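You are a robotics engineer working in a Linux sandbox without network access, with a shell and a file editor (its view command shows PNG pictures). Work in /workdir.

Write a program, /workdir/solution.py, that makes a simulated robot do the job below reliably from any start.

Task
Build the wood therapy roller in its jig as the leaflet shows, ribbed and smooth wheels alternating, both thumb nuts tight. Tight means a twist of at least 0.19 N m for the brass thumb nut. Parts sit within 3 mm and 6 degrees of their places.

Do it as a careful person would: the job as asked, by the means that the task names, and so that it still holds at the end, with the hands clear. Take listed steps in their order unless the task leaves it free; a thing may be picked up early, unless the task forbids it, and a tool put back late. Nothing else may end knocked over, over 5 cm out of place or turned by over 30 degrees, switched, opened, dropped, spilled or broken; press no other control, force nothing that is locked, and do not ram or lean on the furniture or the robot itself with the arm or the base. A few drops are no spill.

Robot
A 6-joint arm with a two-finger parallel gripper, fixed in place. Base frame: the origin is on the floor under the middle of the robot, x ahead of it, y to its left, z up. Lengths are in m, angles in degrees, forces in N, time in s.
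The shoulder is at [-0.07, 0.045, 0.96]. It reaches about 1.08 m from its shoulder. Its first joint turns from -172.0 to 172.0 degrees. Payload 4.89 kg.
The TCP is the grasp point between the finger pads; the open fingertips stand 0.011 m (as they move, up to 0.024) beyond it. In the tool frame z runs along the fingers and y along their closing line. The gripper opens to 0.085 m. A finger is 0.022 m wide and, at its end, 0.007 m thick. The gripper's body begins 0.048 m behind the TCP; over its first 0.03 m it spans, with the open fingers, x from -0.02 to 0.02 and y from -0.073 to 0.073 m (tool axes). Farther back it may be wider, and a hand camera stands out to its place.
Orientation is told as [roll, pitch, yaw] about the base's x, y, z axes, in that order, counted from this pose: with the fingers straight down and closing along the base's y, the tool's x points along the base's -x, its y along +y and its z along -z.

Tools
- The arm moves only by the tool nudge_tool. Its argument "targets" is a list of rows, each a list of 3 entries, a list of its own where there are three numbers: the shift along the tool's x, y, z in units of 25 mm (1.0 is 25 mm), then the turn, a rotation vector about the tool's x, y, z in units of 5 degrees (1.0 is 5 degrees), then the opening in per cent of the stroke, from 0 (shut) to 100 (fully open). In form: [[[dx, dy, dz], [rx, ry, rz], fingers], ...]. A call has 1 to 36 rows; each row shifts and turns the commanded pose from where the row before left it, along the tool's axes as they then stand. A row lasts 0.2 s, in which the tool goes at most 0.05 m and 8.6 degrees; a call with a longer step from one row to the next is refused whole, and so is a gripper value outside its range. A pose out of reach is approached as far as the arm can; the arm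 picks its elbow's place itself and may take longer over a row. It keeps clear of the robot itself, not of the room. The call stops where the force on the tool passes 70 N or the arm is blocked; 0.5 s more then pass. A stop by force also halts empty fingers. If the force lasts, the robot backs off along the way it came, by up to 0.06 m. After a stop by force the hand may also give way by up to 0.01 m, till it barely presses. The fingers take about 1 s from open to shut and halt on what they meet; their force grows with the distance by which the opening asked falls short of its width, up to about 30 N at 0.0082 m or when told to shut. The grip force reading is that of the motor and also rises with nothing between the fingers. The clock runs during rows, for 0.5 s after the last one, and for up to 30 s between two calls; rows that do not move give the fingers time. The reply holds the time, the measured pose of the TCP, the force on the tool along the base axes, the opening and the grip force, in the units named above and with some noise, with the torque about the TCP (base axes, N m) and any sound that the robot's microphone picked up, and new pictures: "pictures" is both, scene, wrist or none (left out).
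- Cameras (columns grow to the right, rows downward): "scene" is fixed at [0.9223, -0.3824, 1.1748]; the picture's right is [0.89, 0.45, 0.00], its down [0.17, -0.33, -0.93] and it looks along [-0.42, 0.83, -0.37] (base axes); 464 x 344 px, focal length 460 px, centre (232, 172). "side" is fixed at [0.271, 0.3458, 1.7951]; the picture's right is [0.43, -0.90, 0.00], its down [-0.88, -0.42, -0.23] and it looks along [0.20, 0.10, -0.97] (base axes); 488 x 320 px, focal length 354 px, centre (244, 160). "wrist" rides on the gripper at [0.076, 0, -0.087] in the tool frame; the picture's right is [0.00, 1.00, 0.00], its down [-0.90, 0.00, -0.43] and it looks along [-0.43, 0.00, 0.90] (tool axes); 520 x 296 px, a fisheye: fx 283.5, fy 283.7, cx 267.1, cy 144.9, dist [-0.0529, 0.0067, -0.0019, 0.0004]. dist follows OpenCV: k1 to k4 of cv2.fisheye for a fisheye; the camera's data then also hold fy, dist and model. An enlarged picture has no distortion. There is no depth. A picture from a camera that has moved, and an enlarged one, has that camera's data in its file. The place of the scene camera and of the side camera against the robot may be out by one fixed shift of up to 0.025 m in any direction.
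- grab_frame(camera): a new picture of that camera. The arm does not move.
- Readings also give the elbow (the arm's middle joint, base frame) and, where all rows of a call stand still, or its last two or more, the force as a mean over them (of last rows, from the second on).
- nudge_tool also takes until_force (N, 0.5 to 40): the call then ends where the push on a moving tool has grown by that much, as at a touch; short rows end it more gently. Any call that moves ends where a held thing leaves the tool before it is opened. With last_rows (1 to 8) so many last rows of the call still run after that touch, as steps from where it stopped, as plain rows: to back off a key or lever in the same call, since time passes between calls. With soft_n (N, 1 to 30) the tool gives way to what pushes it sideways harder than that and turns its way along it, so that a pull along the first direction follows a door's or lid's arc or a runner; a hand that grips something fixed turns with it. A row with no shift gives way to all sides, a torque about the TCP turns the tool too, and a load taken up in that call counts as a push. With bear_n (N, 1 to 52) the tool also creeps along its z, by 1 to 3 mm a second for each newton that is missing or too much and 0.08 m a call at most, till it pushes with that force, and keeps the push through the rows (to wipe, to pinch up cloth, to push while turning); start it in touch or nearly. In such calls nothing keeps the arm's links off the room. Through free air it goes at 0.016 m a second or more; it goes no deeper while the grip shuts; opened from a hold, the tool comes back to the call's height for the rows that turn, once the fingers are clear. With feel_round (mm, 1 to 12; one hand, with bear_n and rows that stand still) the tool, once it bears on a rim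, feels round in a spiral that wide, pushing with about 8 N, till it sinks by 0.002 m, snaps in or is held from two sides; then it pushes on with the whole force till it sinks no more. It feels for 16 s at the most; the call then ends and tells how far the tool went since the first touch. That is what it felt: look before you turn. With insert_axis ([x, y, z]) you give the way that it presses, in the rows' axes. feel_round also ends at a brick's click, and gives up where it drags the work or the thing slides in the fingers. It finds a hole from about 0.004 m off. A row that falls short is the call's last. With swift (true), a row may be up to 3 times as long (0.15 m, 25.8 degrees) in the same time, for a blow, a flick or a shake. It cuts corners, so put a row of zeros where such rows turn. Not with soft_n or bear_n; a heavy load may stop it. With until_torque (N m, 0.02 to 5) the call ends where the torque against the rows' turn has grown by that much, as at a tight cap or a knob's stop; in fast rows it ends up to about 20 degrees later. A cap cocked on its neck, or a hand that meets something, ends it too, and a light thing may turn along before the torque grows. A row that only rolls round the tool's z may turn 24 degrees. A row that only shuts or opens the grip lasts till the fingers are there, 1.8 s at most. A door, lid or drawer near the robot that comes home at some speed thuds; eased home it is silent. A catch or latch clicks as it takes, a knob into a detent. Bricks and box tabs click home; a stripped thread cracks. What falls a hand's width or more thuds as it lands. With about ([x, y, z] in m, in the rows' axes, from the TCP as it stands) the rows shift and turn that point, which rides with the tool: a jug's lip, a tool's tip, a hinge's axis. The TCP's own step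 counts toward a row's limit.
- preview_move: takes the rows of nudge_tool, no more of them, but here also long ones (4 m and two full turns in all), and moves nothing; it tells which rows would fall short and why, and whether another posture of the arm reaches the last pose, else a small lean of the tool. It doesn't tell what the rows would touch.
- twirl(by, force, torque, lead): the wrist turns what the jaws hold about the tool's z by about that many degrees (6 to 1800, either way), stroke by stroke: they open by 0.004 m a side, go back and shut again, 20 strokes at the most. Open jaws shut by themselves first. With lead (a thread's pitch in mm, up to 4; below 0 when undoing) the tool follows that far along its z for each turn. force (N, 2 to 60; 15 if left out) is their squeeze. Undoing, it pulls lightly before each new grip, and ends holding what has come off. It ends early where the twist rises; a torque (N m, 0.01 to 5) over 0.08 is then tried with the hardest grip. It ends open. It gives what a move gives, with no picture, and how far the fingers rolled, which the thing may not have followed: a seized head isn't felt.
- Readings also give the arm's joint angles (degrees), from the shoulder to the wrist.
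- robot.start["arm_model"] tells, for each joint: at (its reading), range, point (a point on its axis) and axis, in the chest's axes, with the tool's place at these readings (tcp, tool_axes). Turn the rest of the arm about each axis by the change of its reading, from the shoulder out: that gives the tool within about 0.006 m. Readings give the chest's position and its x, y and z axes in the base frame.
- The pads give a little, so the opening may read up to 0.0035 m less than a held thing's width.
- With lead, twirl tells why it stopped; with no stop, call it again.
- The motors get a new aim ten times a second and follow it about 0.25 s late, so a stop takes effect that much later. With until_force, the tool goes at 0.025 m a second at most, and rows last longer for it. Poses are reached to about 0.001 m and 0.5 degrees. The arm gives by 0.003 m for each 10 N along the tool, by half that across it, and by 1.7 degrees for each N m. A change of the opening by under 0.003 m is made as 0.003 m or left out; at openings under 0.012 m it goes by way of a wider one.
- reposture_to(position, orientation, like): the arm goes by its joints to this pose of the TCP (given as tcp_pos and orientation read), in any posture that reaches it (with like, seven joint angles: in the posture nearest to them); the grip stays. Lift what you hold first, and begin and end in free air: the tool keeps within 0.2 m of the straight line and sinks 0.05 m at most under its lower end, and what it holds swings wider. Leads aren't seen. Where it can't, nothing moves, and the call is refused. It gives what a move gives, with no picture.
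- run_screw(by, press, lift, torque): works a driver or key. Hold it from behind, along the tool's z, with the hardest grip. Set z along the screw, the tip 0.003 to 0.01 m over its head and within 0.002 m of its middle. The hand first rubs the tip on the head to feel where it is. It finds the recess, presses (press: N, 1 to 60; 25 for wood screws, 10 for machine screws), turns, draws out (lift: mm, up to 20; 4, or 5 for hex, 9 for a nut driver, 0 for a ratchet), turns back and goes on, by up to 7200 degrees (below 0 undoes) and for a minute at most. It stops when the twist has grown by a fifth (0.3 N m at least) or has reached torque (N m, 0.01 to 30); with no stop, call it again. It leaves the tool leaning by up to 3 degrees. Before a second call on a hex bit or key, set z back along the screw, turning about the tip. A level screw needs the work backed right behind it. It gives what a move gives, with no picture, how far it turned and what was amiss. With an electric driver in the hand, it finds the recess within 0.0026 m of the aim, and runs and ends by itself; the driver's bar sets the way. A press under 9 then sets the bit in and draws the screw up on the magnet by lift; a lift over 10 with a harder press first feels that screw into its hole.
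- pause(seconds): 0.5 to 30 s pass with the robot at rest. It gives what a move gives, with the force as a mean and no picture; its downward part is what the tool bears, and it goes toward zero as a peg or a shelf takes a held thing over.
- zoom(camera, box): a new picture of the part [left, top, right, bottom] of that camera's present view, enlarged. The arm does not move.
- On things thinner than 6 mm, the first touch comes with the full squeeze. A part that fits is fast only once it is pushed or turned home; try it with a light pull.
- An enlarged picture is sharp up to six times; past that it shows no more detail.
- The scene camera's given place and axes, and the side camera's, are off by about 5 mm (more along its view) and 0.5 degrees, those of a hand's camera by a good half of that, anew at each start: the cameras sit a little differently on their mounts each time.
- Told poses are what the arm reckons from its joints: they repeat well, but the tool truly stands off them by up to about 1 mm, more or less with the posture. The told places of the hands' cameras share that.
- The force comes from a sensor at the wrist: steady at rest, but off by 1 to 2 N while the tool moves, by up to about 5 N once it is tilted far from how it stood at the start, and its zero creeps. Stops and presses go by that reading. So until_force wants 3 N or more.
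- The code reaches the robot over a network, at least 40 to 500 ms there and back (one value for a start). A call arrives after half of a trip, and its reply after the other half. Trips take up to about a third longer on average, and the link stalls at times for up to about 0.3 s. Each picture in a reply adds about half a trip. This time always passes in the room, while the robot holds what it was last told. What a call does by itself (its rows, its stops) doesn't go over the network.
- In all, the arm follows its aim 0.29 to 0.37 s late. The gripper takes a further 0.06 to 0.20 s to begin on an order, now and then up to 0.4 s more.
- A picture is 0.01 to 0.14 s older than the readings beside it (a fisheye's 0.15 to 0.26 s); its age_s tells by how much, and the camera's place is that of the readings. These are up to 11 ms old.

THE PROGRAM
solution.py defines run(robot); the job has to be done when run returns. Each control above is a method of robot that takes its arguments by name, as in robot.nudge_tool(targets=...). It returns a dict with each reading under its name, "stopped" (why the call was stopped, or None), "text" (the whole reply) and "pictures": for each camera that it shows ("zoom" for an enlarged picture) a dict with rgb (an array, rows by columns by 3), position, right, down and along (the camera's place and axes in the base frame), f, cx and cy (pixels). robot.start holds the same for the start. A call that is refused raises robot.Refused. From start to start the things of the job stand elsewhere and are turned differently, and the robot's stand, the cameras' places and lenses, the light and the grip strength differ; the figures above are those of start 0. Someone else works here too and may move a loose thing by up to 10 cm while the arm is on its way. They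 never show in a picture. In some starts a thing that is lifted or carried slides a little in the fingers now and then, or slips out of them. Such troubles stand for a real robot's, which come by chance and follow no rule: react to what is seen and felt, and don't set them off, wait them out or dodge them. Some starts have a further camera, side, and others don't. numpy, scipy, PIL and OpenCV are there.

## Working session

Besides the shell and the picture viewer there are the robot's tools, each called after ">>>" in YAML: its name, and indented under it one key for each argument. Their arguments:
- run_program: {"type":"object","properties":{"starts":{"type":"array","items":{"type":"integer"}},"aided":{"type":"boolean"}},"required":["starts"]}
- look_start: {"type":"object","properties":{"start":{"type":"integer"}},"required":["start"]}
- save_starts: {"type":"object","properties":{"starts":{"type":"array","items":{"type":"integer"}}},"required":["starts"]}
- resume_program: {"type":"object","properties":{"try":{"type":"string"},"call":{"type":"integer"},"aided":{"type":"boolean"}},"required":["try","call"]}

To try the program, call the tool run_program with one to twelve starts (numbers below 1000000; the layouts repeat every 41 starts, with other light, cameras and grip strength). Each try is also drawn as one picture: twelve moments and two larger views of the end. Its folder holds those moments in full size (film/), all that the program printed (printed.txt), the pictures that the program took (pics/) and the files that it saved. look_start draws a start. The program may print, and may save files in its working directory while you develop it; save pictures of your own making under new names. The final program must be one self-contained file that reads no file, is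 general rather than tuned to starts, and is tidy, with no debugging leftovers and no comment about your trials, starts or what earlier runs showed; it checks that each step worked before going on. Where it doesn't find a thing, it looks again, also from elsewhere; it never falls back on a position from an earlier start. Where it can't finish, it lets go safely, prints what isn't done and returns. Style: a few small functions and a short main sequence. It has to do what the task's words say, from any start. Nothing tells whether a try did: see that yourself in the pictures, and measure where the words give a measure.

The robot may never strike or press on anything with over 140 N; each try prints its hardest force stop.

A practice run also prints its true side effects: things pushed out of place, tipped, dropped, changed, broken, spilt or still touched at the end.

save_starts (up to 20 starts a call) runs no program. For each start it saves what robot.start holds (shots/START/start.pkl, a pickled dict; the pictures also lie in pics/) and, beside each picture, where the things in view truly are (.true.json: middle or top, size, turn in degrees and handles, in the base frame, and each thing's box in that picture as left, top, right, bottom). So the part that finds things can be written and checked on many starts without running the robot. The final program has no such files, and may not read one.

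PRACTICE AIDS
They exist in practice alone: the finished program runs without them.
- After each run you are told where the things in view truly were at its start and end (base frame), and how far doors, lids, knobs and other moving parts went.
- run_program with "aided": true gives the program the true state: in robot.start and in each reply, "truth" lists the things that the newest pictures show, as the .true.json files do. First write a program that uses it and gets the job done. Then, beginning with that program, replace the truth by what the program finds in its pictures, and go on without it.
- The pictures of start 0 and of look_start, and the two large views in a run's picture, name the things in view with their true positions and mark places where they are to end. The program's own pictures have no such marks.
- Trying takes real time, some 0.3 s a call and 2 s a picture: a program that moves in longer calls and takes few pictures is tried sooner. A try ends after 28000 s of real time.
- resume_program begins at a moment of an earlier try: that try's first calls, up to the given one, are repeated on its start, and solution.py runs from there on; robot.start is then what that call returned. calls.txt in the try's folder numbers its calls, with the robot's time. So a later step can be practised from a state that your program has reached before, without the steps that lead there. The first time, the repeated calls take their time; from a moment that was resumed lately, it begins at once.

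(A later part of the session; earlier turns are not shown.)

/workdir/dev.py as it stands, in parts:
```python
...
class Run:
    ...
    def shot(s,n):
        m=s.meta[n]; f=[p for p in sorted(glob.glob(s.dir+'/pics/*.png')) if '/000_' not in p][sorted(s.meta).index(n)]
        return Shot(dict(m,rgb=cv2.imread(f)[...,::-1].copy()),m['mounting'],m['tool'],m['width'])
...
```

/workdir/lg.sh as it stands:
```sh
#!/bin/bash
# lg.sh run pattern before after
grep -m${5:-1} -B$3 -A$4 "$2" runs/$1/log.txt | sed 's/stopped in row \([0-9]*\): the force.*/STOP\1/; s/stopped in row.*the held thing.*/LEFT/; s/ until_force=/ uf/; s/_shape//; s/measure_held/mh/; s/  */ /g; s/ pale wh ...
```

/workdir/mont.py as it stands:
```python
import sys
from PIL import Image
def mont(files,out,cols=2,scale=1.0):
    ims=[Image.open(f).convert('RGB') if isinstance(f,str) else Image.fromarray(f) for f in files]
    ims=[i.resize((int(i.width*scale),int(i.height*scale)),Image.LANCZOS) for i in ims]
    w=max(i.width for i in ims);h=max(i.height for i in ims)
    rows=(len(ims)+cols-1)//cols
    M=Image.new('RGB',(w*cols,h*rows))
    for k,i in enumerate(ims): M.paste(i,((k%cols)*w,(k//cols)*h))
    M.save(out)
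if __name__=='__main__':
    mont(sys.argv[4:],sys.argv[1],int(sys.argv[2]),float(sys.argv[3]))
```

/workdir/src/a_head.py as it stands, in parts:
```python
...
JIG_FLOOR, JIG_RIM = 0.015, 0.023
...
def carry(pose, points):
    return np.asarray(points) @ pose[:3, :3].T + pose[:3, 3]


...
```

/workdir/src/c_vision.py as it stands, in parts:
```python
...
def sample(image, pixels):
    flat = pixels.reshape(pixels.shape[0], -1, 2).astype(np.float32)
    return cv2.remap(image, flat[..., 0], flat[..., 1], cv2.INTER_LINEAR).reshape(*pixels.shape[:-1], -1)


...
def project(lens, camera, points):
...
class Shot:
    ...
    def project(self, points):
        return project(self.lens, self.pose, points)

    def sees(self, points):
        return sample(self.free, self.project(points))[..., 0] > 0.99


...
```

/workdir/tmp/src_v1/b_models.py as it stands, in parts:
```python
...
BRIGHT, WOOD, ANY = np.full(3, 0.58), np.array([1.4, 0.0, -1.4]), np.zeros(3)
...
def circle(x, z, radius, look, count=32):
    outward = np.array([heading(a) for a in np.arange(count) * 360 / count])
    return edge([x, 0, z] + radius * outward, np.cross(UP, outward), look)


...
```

View /workdir/tmp/a.png

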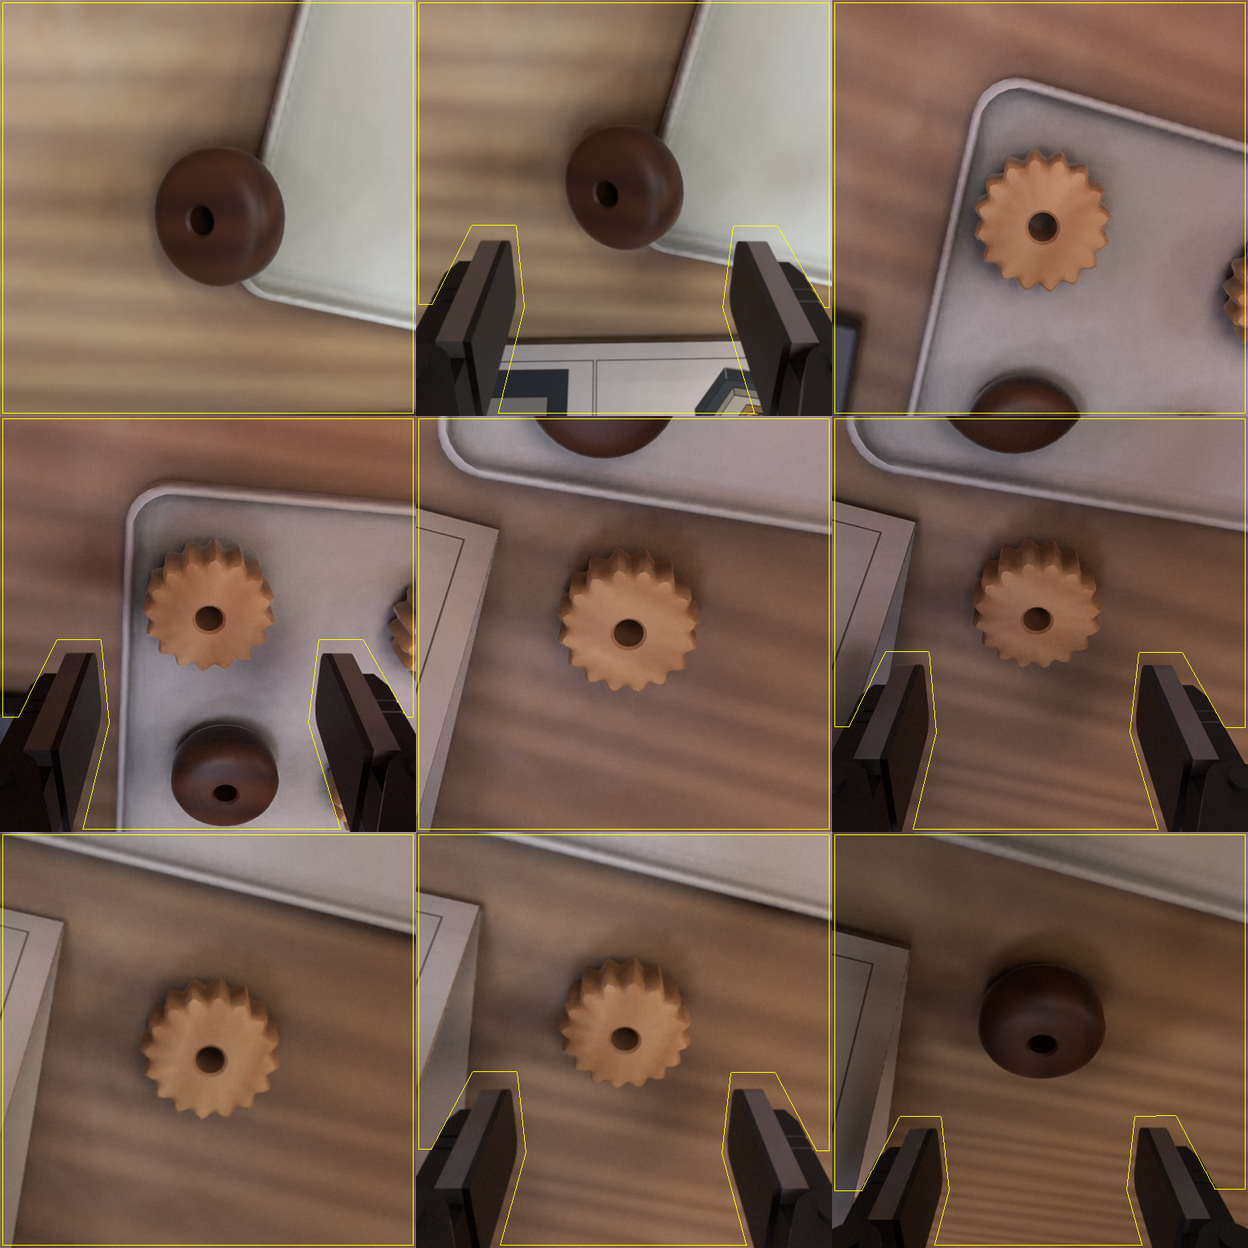

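```bash
cd /workdir; ./lg.sh 013_start13 "#324 " 10 14 | cut -c1-140; cat > t15.py <<'E'
from dev import *
import sys
for d in sorted(glob.glob('runs/01[23]*')):
    R=Run(d[5:]); o={740:[],744:[]}
    j=R.fits[0]; S=[R.shot(n) for n in j['n'][-3:]]
    rim=carry(j['pose'],[[x,y,JIG_RIM] for x in np.linspace(-.1,.1,21) for y in(-.027,.027)])
    w=np.median([c for s in S for c in sample(s.colour,s.project(rim[s.sees(rim)]))[:,0]],0)
    for f in R.fits:
        if f['who']=='grasp' and f['shape'] in('bore_shape','smooth_shape','nut_shape'):
            t=min(f['truth'],key=lambda t:norm(np.array(t['centre'][:2])-f['pose'][:2,3]))
            z=round(t['foot_top_z'][0]*1e3) if f['shape']!='nut_shape' else 744
            s=R.shot(f['n'][0]); ring=carry(f['pose'],circle(0,0,0.019 if f['shape']=='nut_shape' else 0.028,ANY)[:,:3])
            c=sample(s.colour,s.project(ring))[:,0]
            if z in o: o[z].append(np.median(c[:,0]-c[:,2]))
    print(d[5:],'white %.2f'%(w[0]-w[2]),'tray %.2f..%.2f'%(min(o[744],default=0),max(o[744],default=0)),'bench',np.array(o[740]))
E
python t15.py
```

```text
 #311 t505 rows12 g100 -> [ 393.7 425.8 1079.9] [0.1, -0.3, 51.9] w85.3 F[-0.1, -0.3, -0.2] 
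 #313 t508 rows8 g100 -> [ 596.2 450.5 1079.2] [0.2, 0.2, 40.3] w85.3 F[-0.2, -0.2, 0.0] 
 #315 t511 rows9 g100 -> [ 560.4 202.1 1081. ] [0.0, 0.3, 21.8] w85.3 F[0.3, 0.0, -0.3] 
 #317 t514 rows7 g100 -> [ 729.7 118.8 1080.1] [-0.2, -0.1, 10.0] w85.3 F[0.0, -0.4, 0.1] 
 #320 t521 rows26 g67 -> [539. 824.3 820. ] [-0.1, -30.2, 130.2] w57.1 F[-0.5, -0.4, 1.0] 
 fit match bore [321] [535.7 827.6 740.7 y0.0 t0.0] q1.00 step [-1.8 1. -1.3] true ribbed d=[-1.3 0.6] dz=-3.3 yaw127 tilt0
 fit match bore [321] [535.6 827.7 740.6 y0.0 t0.0] q1.00 step [-1. 1. -1.3] true ribbed d=[-1.4 0.7] dz=-3.4 yaw127 tilt0
 fit grasp bore [304, 321] [537.2 826.2 742.6 y0.0 t0.0] q0.99 step [-0.2 -0.4 0.7] true ribbed d=[ 0.2 -0.8] dz=-1.4 yaw127 tilt0
 #322 t524 rows6 g67 uf5 -> [538.8 824. 784.4] [-0.1, -30.2, 130.2] w57.1 F[-0.4, -0.1, 1.4] 
 #323 t526 rows4 g67 uf5 -> [539.5 824.5 768.9] [0.1, -29.6, 129.7] w57.1 F[-0.5, -0.5, 1.3] 
 #324 t532 rows1 g0 -> [539.7 823.7 769.6] [-0.4, -29.7, 130.1] w46.1 F[-0.9, -1.1, 4.9] 
 fit mh bore [325] [535.7 825.3 742.7 y130.1 t0.6] q0.73 step [ 0.3 1.9 -0.2] true ribbed d=[ 0.7 -0.7] dz=-1.3 yaw129 tilt0
 #326 t534 rows5 g0 -> [540. 824.6 798.4] [-0.2, -29.7, 129.9] w45.2 F[-0.7, -1.0, -0.9] 
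set_down
 #328 t538 rows6 g0 -> [583.4 770.8 920.8] [0.0, -29.6, 129.7] w43.5 F[-0.3, -0.5, 0.9] 
 #329 t542 rows17 g0 -> [528.6 707.6 799. ] [-0.1, -29.5, 56.8] w43.5 F[0.7, -0.4, 0.6] 
 #330 t544 rows6 g0 uf5 -> [527.3 707.3 775.7] [-0.5, -29.9, 56.5] w42.0 F[0.5, -0.3, -0.3] STOP5
 #331 t546 rows1 g70 -> [527.2 707.3 776. ] [-0.5, -29.9, 56.5] w59.2 F[0.6, -0.2, 0.1] 
 #332 t548 rows7 g70 -> [488.4 651.1 920.4] [-0.5, -29.9, 56.5] w59.2 F[1.1, 0.0, 0.3] 
 #334 t551 rows7 g100 -> [541.7 731.8 920.2] [-0.1, 0.2, 56.8] w85.3 F[0.0, -0.4, -0.1] 
 fit match bore [335] [530.5 710.7 742.8 y56.7 t0.0] q0.98 step [ 0.7 -2.4 0.3] true ribbed d=[ 0.5 -0.3] dz=-1.2 yaw57 tilt0
 fit match bore [335] [530.5 710.7 743.0 y0.0 t0.0] q0.98 step [0. 0.1 0.4] true ribbed d=[ 0.5 -0.3] dz=-1.0 yaw57 tilt0
 ribbing 0.195
 #338 t554 rows6 g67 -> [530.8 711.4 818.4] [0.1, -0.3, 56.3] w57.1 F[0.0, -0.1, 0.5] 
 fit match bore [339] [530.6 711.4 741.7 y56.7 t0.0] q1.00 step [ 0.6 0.3 -1.2] true ribbed d=[0.6 0.4] dz=-2.3 yaw57 tilt0Traceback (most recent call last):
  File "/workdir/t15.py", line 14, in <module>
    if z in o: o[z].append(np.median(c[:,0]-c[:,2]))
                                     ~^^^^^
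IndexError: too many indices for array: array is 1-dimensional, but 2 were indexed
```

```bash
cd /workdir && ls && wc -l src/* && cat src/a_head.py src/b_models.py
```

```text
__pycache__
build.sh
dev.py
devhook.py
ed.py
explib.py
fit.py
lg.sh
m1.py
mont.py
pics
rep.py
runs
shots
slide.py
solution.py
src
start0
t1.py
t10.py
t11.py
t12.py
t13.py
t14.py
t15.py
t2.py
t3.py
t4.py
t5.py
t6.py
t7.py
t8.py
t9.py
tmp
vis.py
x1.py
x2.py
   77 src/a_head.py
  104 src/b_models.py
  209 src/c_vision.py
  131 src/d_arm.py
  403 src/e_job.py
  924 total
"""Builds the wood therapy roller in its jig: frame, four layers of wheels, side bar, thumb nuts.

Every part is found with the wrist camera by matching its edges to a model of its shape. The
camera's mounting is calibrated on the jig, and each carried part is measured again in the
fingers just before it goes into its place.
"""
from contextlib import suppress
from dataclasses import dataclass

import cv2
import numpy as np
from numpy.linalg import inv, norm
from scipy.ndimage import maximum_filter
from scipy.optimize import least_squares
from scipy.spatial.transform import Rotation, Slerp

# The bench and the parts, in metres. A part's origin is the middle of its underside.
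BENCH, TRAY = 0.740, 0.744
JIG_FLOOR, JIG_RIM = 0.015, 0.023
BAR_LENGTH, BAR_WIDTH, BAR_HEIGHT = 0.200, 0.034, 0.014
ROD_X = (-0.078, -0.026, 0.026, 0.078)          # the first rod carries the handle
ROD_TOP = (0.121, 0.108, 0.108, 0.121)
HANDLE_TOP = 0.0945
WHEEL_RADIUS, WHEEL_HEIGHT = 0.022, 0.020
NUT_RADIUS, NUT_HEIGHT = 0.013, 0.015

UP = np.array([0.0, 0.0, 1.0])


class Failed(Exception):
    """A step went wrong, and is worth another try."""


class Hopeless(Exception):
    """The job cannot be finished."""


# ---------------------------------------------------------------- geometry

def heading(yaw):
    return np.array([np.cos(np.radians(yaw)), np.sin(np.radians(yaw)), 0.0])


def nearest(angle, to, period=360):
    return (angle - to + period / 2) % period - period / 2 + to


def placed(position, yaw=0.0):
    """The 4 x 4 pose of an upright part."""
    pose = np.eye(4)
    pose[:3, :3] = Rotation.from_euler("z", yaw, degrees=True).as_matrix()
    pose[:3, 3] = position
    return pose


def changed(pose, step):
    """The pose shifted by step[:3] and turned by step[3:] (radians), in its own axes."""
    delta = np.eye(4)
    delta[:3, :3] = Rotation.from_rotvec(step[3:6]).as_matrix()
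    delta[:3, 3] = step[:3]
    return pose @ delta


def raised(pose, height):
    return placed(height * UP) @ pose


def carry(pose, points):
    return np.asarray(points) @ pose[:3, :3].T + pose[:3, 3]


def yaw_of(pose):
    return np.degrees(np.arctan2(pose[1, 0], pose[0, 0]))


def tilt_of(pose):
    return np.degrees(np.arccos(np.clip(pose[2, 2], -1, 1)))


# ---------------------------------------------------------------- shapes
# A shape gives, for an eye in the part's axes, rows of: a point of an edge, the edge's direction
# (the part lies to its left), and how the log colour inside exceeds that outside (zero: any way).

BRIGHT, WOOD, ANY = np.full(3, 0.58), np.array([1.4, 0.0, -1.4]), np.zeros(3)


def edge(points, direction, look):
    return np.hstack(np.broadcast_arrays(points, direction, look))


def circle(x, z, radius, look, count=32):
    outward = np.array([heading(a) for a in np.arange(count) * 360 / count])
    return edge([x, 0, z] + radius * outward, np.cross(UP, outward), look)


def outline(length, width, top, look, eye=None, rounding=0.0):
    """A box's upper edges; seen from an eye, the foot of each side that faces it instead."""
    rows = []
    for side in range(4):
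        outward, along = heading(90 * side), heading(90 * side + 90)
        depth, span = (length, width) if side % 2 == 0 else (width, length)
        middle = outward * depth / 2 + top * UP
        if eye is not None:
            ahead, height = (eye - middle) @ outward, eye[2] - top
            normal = (outward * height - UP * ahead) / np.hypot(ahead, height)
            middle[2] = rounding if ahead > 0 else top - rounding
            middle += rounding * (normal - outward)
        steps = np.linspace(-1, 1, int(span / 0.006) + 4)[:, None] * (span / 2 - 0.003 - 2 * rounding)
        rows.append(edge(middle + steps * along, along, look))
    return np.vstack(rows)


def flanks(x, bottom, top, radius, look, eye):
    """The two sides of an upright rod."""
    across = np.cross(UP, eye - [x, 0, 0])
    across /= max(norm(across), 1e-9)
    axis = [x, 0, 0] + np.linspace(bottom, top, 4 + int((top - bottom) / 0.007))[:, None] * UP
    return np.vstack([edge(axis + side * radius * across, side * UP, look) for side in (1, -1)])


def jig_shape(eye=None):
    return np.vstack([outline(0.236, 0.068, JIG_RIM, BRIGHT), outline(0.202, 0.036, JIG_RIM, -BRIGHT)])


def holes_shape(eye=None):
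    return np.vstack([circle(x, BAR_HEIGHT, 0.0046, -BRIGHT, 24) for x in ROD_X])


def bar_shape(eye=None):
    return np.vstack([outline(BAR_LENGTH, BAR_WIDTH, BAR_HEIGHT, ANY, eye), holes_shape()])


def wooden_base_shape(eye=None):
    return outline(BAR_LENGTH, BAR_WIDTH, BAR_HEIGHT, WOOD, eye, 0.0025)


def base_shape(eye=None):
    return outline(BAR_LENGTH, BAR_WIDTH, BAR_HEIGHT, ANY, eye, 0.0025)


def stud_shape(eye, x=0.0):
    return np.vstack([circle(x, ROD_TOP[0], 0.0021, ANY, 12), flanks(x, 0.110, 0.120, 0.0029, ANY, eye)])


def tips_shape(eye):
    return np.vstack([*(stud_shape(eye, x) for x in ROD_X[::3]), *(circle(x, ROD_TOP[1], 0.0028, ANY, 12) for x in ROD_X[1:3])])


def uprights_shape(eye):
    rods = [flanks(x, 0.022, 0.104, 0.004, ANY, eye) for x in ROD_X[1:]]
    handle = [flanks(ROD_X[0], 0.035, 0.076, 0.014, ANY, eye), circle(ROD_X[0], HANDLE_TOP, 0.0066, ANY, 16)]
    return np.vstack([tips_shape(eye), *rods, *handle])


def frame_shape(eye):
    return np.vstack([base_shape(eye), uprights_shape(eye)])


def bore_shape(eye=None):
    return circle(0, WHEEL_HEIGHT, 0.0045, -BRIGHT, 48)


def smooth_shape(eye=None):
    """The silhouette of a wheel with a rounded rim; without an eye, its widest circle."""
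    rows = circle(0, WHEEL_HEIGHT / 2, 0.0215, -BRIGHT, 48)
    if eye is not None:
        outward, rim = np.cross(rows[:, 3:6], UP), np.array([0.005, 0.005, 0.010])
        cores = rows[:, :3] - rim * outward
        normals = np.cross(rows[:, 3:6], eye - cores) * rim
        rows[:, :3] = cores + rim * normals / norm(normals, axis=1, keepdims=True)
        rows[:, 3:6] = np.roll(rows[:, :3], -1, 0) - np.roll(rows[:, :3], 1, 0)
    return rows


def wheel_shape(eye=None):
    rims = [circle(0, WHEEL_HEIGHT, radius, ANY, 16) for radius in (0.019, 0.0205, 0.022)]
    return np.vstack([bore_shape(), *rims])


def nut_shape(eye=None):
    return np.vstack([circle(0, NUT_HEIGHT, 0.00325, ANY), circle(0, NUT_HEIGHT, 0.0119, ANY, 48)])
```

```bash
cd /workdir && cat src/c_vision.py
```

```text
# ---------------------------------------------------------------- seeing

def sample(image, pixels):
    flat = pixels.reshape(pixels.shape[0], -1, 2).astype(np.float32)
    return cv2.remap(image, flat[..., 0], flat[..., 1], cv2.INTER_LINEAR).reshape(*pixels.shape[:-1], -1)


def camera_pose(picture):
    pose = np.eye(4)
    pose[:3] = np.column_stack([picture[key] for key in ("right", "down", "along", "position")])
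    return pose


def project(lens, camera, points):
    x, y, z = np.moveaxis((points - camera[:3, 3]) @ camera[:3, :3], -1, 0)
    scale = 1 / np.maximum(z, 1e-3)
    if "dist" in lens:
        radius = np.maximum(np.hypot(x, y), 1e-9)
        angle = np.arctan2(radius, z)
        scale = angle * np.polyval([*lens["dist"][::-1], 1], angle ** 2) / radius
    return np.stack([lens["f"] * x * scale + lens["cx"] - 0.5,
                     lens.get("fy", lens["f"]) * y * scale + lens["cy"] - 0.5], -1)


class Shot:
    """A wrist picture, with the camera's corrected pose and a mask of what the fingers leave free."""

    def __init__(self, picture, mounting, tool, width):
        self.lens, self.tool = picture, tool
        self.mount(mounting)
        self.colour = cv2.GaussianBlur(np.log(picture["rgb"].astype(np.float32) + 12), (0, 0), 0.9)
        self.free = np.zeros(self.colour.shape[:2], np.float32)
        self.free[3:-3, 3:-3] = 1
        gap, tip = width / 2 - 0.001, finger_length(width)
        for side in (1, -1):
            for half, thick, back, front in ((0.013, 0.011, -0.02, tip + 0.001), (0.017, 0.034, -0.05, tip - 0.034)):
                corners = [[x, side * y, z] for x in (-half, half) for y in (gap, gap + thick) for z in (back, front)]
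                hull = cv2.convexHull(np.round(self.project(carry(tool, corners))).astype(np.int32))
                cv2.fillConvexPoly(self.free, hull, 0)

    def mount(self, mounting):
        self.pose = changed(camera_pose(self.lens), mounting)

    def project(self, points):
        return project(self.lens, self.pose, points)

    def sees(self, points):
        return sample(self.free, self.project(points))[..., 0] > 0.99


def finger_length(width):
    """How far the fingertips stand beyond the TCP at this opening."""
    return np.sqrt(0.057 ** 2 - (width / 2 - 0.005) ** 2) - 0.0328


def grid(centre, half, step, z):
    offsets = np.arange(-round(half / step), round(half / step) + 1) * step
    x, y = np.meshgrid(centre[0] + offsets, centre[1] + offsets)
    return np.stack([x, y, np.full_like(x, z)], -1)


def slopes(shot, points, step):
    """The colour's slopes along x and y over a level grid of points, zero where it is hidden."""
    pixels = shot.project(points)
    middle = len(points) // 2
    spacing = norm(pixels[middle, middle + 1] - pixels[middle, middle])
    source = cv2.GaussianBlur(shot.colour, (0, 0), spacing / 2) if spacing > 1.5 else shot.colour
    flat = sample(source, pixels)
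    free = cv2.erode((sample(shot.free, pixels)[..., 0] > 0.99).astype(np.float32), np.ones((3, 3)))
    return [cv2.Sobel(flat, -1, *axis) * free[..., None] / 4 for axis in ((1, 0), (0, 1))], free


def scan(shots, shape, floor, centre, half, step, yaws=(0,), count=1, apart=0.03):
    """The best places (score, pose) of a flat shape on a part that stands at the height floor."""
    rows = shape()
    look = rows[np.abs(rows[:, 6]).argmax(), 6:]
    sign = np.sign(rows[:, 6:] @ look)
    points = grid(centre, half, step, floor + rows[0, 2])
    fields, seen = 0, 0
    for shot in shots:
        (gx, gy), free = slopes(shot, points, step)
        power = (gx ** 2 + gy ** 2).sum(2) + 0.15 ** 2
        size = np.sqrt((gx @ look) ** 2 + (gy @ look) ** 2 + 0.12 ** 2)
        fields = fields + np.array([(gx ** 2 - gy ** 2).sum(2) / power, 2 * (gx * gy).sum(2) / power,
                                    gx @ look / size, gy @ look / size], np.float32)
        seen = seen + free
    fields /= np.maximum(seen, 1)
    span = int(norm(rows[:, :2], axis=1).max() / step) + 2
    best, turn = np.full(points.shape[:2], -1.0), np.zeros(points.shape[:2])
    for yaw in yaws:
        cells = np.round(carry(placed([0, 0, 0], yaw), rows[:, :3]) / step).astype(int) + span
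        inward = np.arctan2(rows[:, 4], rows[:, 3]) + np.radians(yaw + 90)
        weights = [(sign == 0) * np.cos(2 * inward), (sign == 0) * np.sin(2 * inward),
                   sign * np.cos(inward), sign * np.sin(inward)]
        score = 0
        for field, weight in zip(fields, weights):
            if weight.any():
                kernel = np.zeros((2 * span + 1,) * 2, np.float32)
                np.add.at(kernel, (cells[:, 1], cells[:, 0]), weight / len(rows))
                score = score + cv2.filter2D(field, -1, kernel, borderType=cv2.BORDER_CONSTANT)
        turn[score > best] = yaw
        best = np.maximum(best, score)
    peaks = np.argwhere((best == maximum_filter(best, int(apart / step) * 2 + 1)) & (best > 0.05))
    peaks = sorted(map(tuple, peaks), key=lambda cell: -best[cell])[:count]
    return [(best[cell], placed([*points[cell][:2], floor], turn[cell])) for cell in peaks]


def find_edges(shot, shape, pose, reach):
    """Looks across the shape's edges in the picture, as far as reach (m).

    Gives the model points that found an edge, those edges' pixels and normals, the size of a pixel
    at each, and how many points were in view.
    """
    rows = shape(carry(inv(pose), shot.pose[:3, 3]))
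    rows = rows[shot.sees(carry(pose, rows[:, :3]))]
    if not len(rows):
        return np.zeros((0, 3)), np.zeros((0, 2)), np.zeros((0, 2)), np.zeros(0), 0
    points = carry(pose, rows[:, :3])
    pixels = shot.project(points)
    along = shot.project(carry(pose, rows[:, :3] + 1e-4 * rows[:, 3:6])) - pixels
    normals = along[:, ::-1] * [-1, 1] / norm(along, axis=1, keepdims=True)
    size = norm(points - shot.pose[:3, 3], axis=1) / shot.lens["f"]
    limit = max(reach / np.median(size), 1.5)
    offsets = np.arange(-np.ceil(limit) - 1.5, np.ceil(limit) + 1.6, 0.5)
    profile = sample(shot.colour, pixels[:, None] + offsets[:, None] * normals[:, None])
    fall, offsets = profile[:, :-4] - profile[:, 4:], offsets[2:-2]
    strength = np.where(rows[:, 6:7] != 0, np.einsum("nkc,nc->nk", fall, rows[:, 6:]), norm(fall, axis=2))
    before, here, after = strength[:, :-2], strength[:, 1:-1], strength[:, 2:]
    merit = np.sqrt(np.maximum(here, 0)) * np.exp(-0.5 * (offsets[1:-1] / limit) ** 2)
    merit *= (here >= before) & (here >= after) & (here > 0.07)
    cell = np.arange(len(rows)), merit.argmax(1)
    bend = np.minimum(before[cell] - 2 * here[cell] + after[cell], -1e-6)
    offset = offsets[1:-1][cell[1]] + 0.25 * (before[cell] - after[cell]) / bend
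    hit = merit[cell] > 0
    return rows[hit, :3], (pixels + offset[:, None] * normals)[hit], normals[hit], size[hit], len(rows)


def misfit(shot, pose, edges):
    points, pixels, normals, size, _ = edges
    return ((shot.project(carry(pose, points)) - pixels) * normals).sum(1) * size


def fit(shots, shape, pose, spread, reach=0.003, mounting=None):
    """Refines a pose on the shape's edges; gives the pose and the share of its edges that are there.

    spread tells how far the pose may be off: x, y, z in mm, then three turns in degrees. With
    mounting, that array is refined as well, in place.
    """
    spread = np.array([*spread, *([4, 4, 5, 0.4, 0.4, 0.4] if mounting is not None else [])], float)
    spread *= np.resize([1e-3] * 3 + [np.pi / 180] * 3, len(spread))

    def guess(x):
        if mounting is not None:
            mounting[:] = (x * spread)[6:]
            for shot in shots:
                shot.mount(mounting)
        return changed(pose, x * spread)

    x = np.zeros(len(spread))
    for reach in np.geomspace(reach, 0.0006, 4):
        found = [find_edges(shot, shape, guess(x), reach) for shot in shots]
        scales = [np.maximum(reach / 4, edges[3] / 2) for edges in found]

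        def errors(x):
            now = guess(x)
            gaps = np.concatenate([misfit(s, now, e) / scale for s, e, scale in zip(shots, found, scales)])
            return np.concatenate([np.sign(gaps) * np.sqrt(np.log1p(gaps ** 2)), x])

        x = least_squares(errors, x, max_nfev=12).x
    best = guess(x)
    close = sum((np.abs(misfit(s, best, e)) < np.maximum(0.0004, 0.7 * e[3])).sum() for s, e in zip(shots, found))
    return best, close / max(sum(edges[4] for edges in found), len(shape(np.ones(3))) * 0.4)


def best_fit(shots, shape, guesses, spread, reach):
    return max((fit(shots, shape, guess, spread, reach) for guess in guesses), key=lambda found: found[1])


def colours(shots, points):
    """The log colours at these points, from each shot that shows nearly all of them."""
    return [sample(shot.colour, shot.project(points)) for shot in shots if shot.sees(points).mean() > 0.8]


def paleness(shots, wheel):
    rings = colours(shots, carry(wheel, circle(0, 0.019, 0.012, ANY)[:, :3]))
    return np.median(rings) if rings else 0.0


def ribbing(shots, wheel):
    """How strongly the colour round a wheel's rim swings with its sixteen ribs."""
    rims = carry(wheel, np.array([circle(0, 0.016, radius, ANY, 96)[:, :3] for radius in (0.018, 0.0205)]))
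    swings = [norm(np.fft.rfft(ring, axis=1)[:, 16], axis=1).max() / 48 for ring in colours(shots, rims)]
    return max(swings, default=0.0)


def clutter(shots, part, width, yaws):
    """For each yaw of the hand, how much there is to see where its fingers would come down."""
    step, totals = 0.001, np.zeros(len(yaws))
    points = grid(part[:2, 3], width / 2 + 0.03, step, TRAY + 0.008)
    offsets = points - part[:3, 3]
    for shot in shots:
        (gx, gy), free = slopes(shot, points, step)
        edges = np.clip(np.sqrt(gx ** 2 + gy ** 2).max(2) - 0.06, 0, 0.2)
        for k, yaw in enumerate(yaws):
            along, across = np.abs(offsets @ heading(yaw)), np.abs(offsets @ heading(yaw + 90)) - width / 2
            totals[k] += edges[(along < 0.016) & (across > 0.005) & (across < 0.021)].sum()
    return totals / len(shots)
```

```bash
cd /workdir && cat src/d_arm.py
```

```text
# ---------------------------------------------------------------- the arm

CLEAR = 0.92        # with the TCP this high, the hand and what it carries pass over the rods
STROKE = 0.085


def hand(position, yaw, lean=0.0):
    """A pose of the tool: fingers down, leaning toward the heading yaw, the camera behind them."""
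    return changed(placed(position, yaw), [0, 0, 0, 0, np.radians(180 - lean), 0])


class Arm:
    """Moves the tool between poses and takes pictures; held is a carried part's pose in the tool."""

    def __init__(self, robot):
        self.robot, self.opening, self.mounting = robot, STROKE, np.zeros(6)
        self.held, self.held_width = None, 0.0
        self.read(robot.start)
        self.pivot = np.array([*robot.start["arm_model"]["point"][0][:2], 0.0])
        self.lens = robot.start["pictures"]["wrist"]
        self.eye = inv(self.tool) @ camera_pose(self.lens)

    def read(self, reply):
        self.reply, self.width = reply, reply["grip_width"]
        self.tool = placed(reply["tcp_pos"])
        self.tool[:3, :3] = Rotation.from_euler("xyz", reply["orientation"], degrees=True).as_matrix() * [-1, 1, -1]
        if self.held is not None and self.width < self.held_width - 0.007:
            self.held = None
            raise Failed("it slipped out of the fingers")

    def azimuth(self, pose):
        x, y, _ = pose[:3, 3] - self.pivot
        return np.degrees(np.arctan2(y, x))

    def distance(self, pose):
        return norm((pose[:3, 3] - self.pivot)[:2])

    def outward(self, pose, by):
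        return placed(by * heading(self.azimuth(pose))) @ pose

    def row(self, shift=(0, 0, 0), turn=(0, 0, 0)):
        return [[float(v) / 0.025 for v in shift], [float(v) / 5 for v in turn], 100 * self.opening / STROKE]

    def path(self, start, goal, step=0.04, turn=7.5):
        """Rows from pose to pose that begin and end gently and keep the last joint within its range."""
        yaws = [nearest(yaw_of(pose) + 180, self.azimuth(pose) - 9) for pose in (start, goal)]
        leans = Rotation.from_matrix([(placed(0, -yaw) @ pose)[:3, :3] for yaw, pose in zip(yaws, (start, goal))])
        shift = goal[:3, 3] - start[:3, 3]
        angle = abs(yaws[1] - yaws[0]) + np.degrees((leans[0].inv() * leans[1]).magnitude())
        count = int(np.ceil(max(norm(shift) / step, angle / turn, 0.1)))
        shares = [1.0] if count == 1 else [*(np.arange(count) + 0.5) / count, 1.0]
        rows, last = [], start
        for share, lean in zip(shares, Slerp([0, 1], leans)(shares).as_matrix()):
            pose = placed(start[:3, 3] + share * shift, yaws[0] + share * (yaws[1] - yaws[0]))
            pose[:3, :3] = pose[:3, :3] @ lean
            delta, last = inv(last) @ pose, pose
            rows.append(self.row(delta[:3, 3], Rotation.from_matrix(delta[:3, :3]).as_rotvec(degrees=True)))
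        return rows

    def reaches(self, pose):
        if self.distance(pose) < 0.85:
            return True
        rows = self.path(self.tool, self.outward(pose, -0.1), 1, 90)
        rows += self.path(self.outward(pose, -0.1), self.outward(pose, 0.002), 1, 90)
        return "every row is in reach" in self.robot.preview_move(targets=rows)["text"]

    def leaning(self, pose):
        """The pose, leaned outward about the fingertips as far as it takes to be within reach."""
        tips = placed(carry(pose, [0, 0, 0.024]), self.azimuth(pose))
        for lean in (0, 1.5, 3, 5, 8, 12, 18):
            leaned = changed(tips, [0, 0, 0, 0, -np.radians(lean), 0]) @ inv(tips) @ pose
            if self.reaches(leaned):
                return leaned
        raise Failed("a place is out of reach")

    def move(self, *goals, step=0.04, **options):
        """Goes through these poses; tells whether it got there without a stop."""
        rows = [row for start, goal in zip((self.tool, *goals), goals) for row in self.path(start, goal, step)]
        rows.append(self.row())
        for first in range(0, len(rows), 36):
            self.read(self.robot.nudge_tool(targets=rows[first:first + 36], **options))
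            if self.reply["stopped"]:
                return False
        return True

    def ease(self, goal, force=5):
        """Goes slowly and stops at a touch; tells whether it got there."""
        return self.move(goal, step=0.01, until_force=force)

    def above(self, pose):
        """The pose drawn back along the fingers until they are clear of everything."""
        return self.leaning(changed(pose, [0, 0, max(CLEAR - pose[2, 3], 0) / pose[2, 2], 0, 0, 0]))

    def travel(self, goal, opening=None):
        """Goes up, across and down; empty fingers take the opening once they are up."""
        way = [self.above(goal), goal] if goal[2, 3] < CLEAR else [goal]
        arrived = self.tool[2, 3] > CLEAR - 0.005 or self.move(self.above(self.tool))
        self.opening = self.opening if opening is None else opening
        if not (arrived and self.move(*way)):
            raise Failed("the arm met something on its way")

    def grip(self, opening):
        self.held, self.opening = None, min(opening, STROKE)
        self.read(self.robot.nudge_tool(targets=[self.row()]))

    def shot(self, reply):
        picture = next(iter(reply["pictures"].values()))
        return Shot(picture, self.mounting, camera_pose(picture) @ inv(self.eye), self.width)

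    def snap(self):
        return self.shot(self.robot.grab_frame(camera="wrist"))

    def zoom(self, point, radius):
        camera = changed(self.tool @ self.eye, self.mounting)
        size = np.array(self.lens["rgb"].shape[1::-1])
        middle = np.clip(project(self.lens, camera, point), 20, size - 20)
        half = min(self.lens["f"] * radius / norm(point - camera[:3, 3]), 145)
        box = np.clip([middle - half, middle + half], 0, size).astype(int).ravel().tolist()
        return self.shot(self.robot.zoom(camera="wrist", box=box))

    def view(self, point, radius, yaw, height=CLEAR, angle=18):
        """Goes to look down at a point, at this angle from the vertical, and takes a close picture."""
        back = (height - self.eye[2, 3] - point[2]) * np.tan(np.radians(angle)) - self.eye[0, 3]
        place = [point[0], point[1], height] - back * heading(yaw)
        pose = hand(place, yaw)
        while not self.reaches(pose):
            pose = self.outward(pose, -0.015)
        self.travel(pose, STROKE)
        return self.zoom(point, radius)
```

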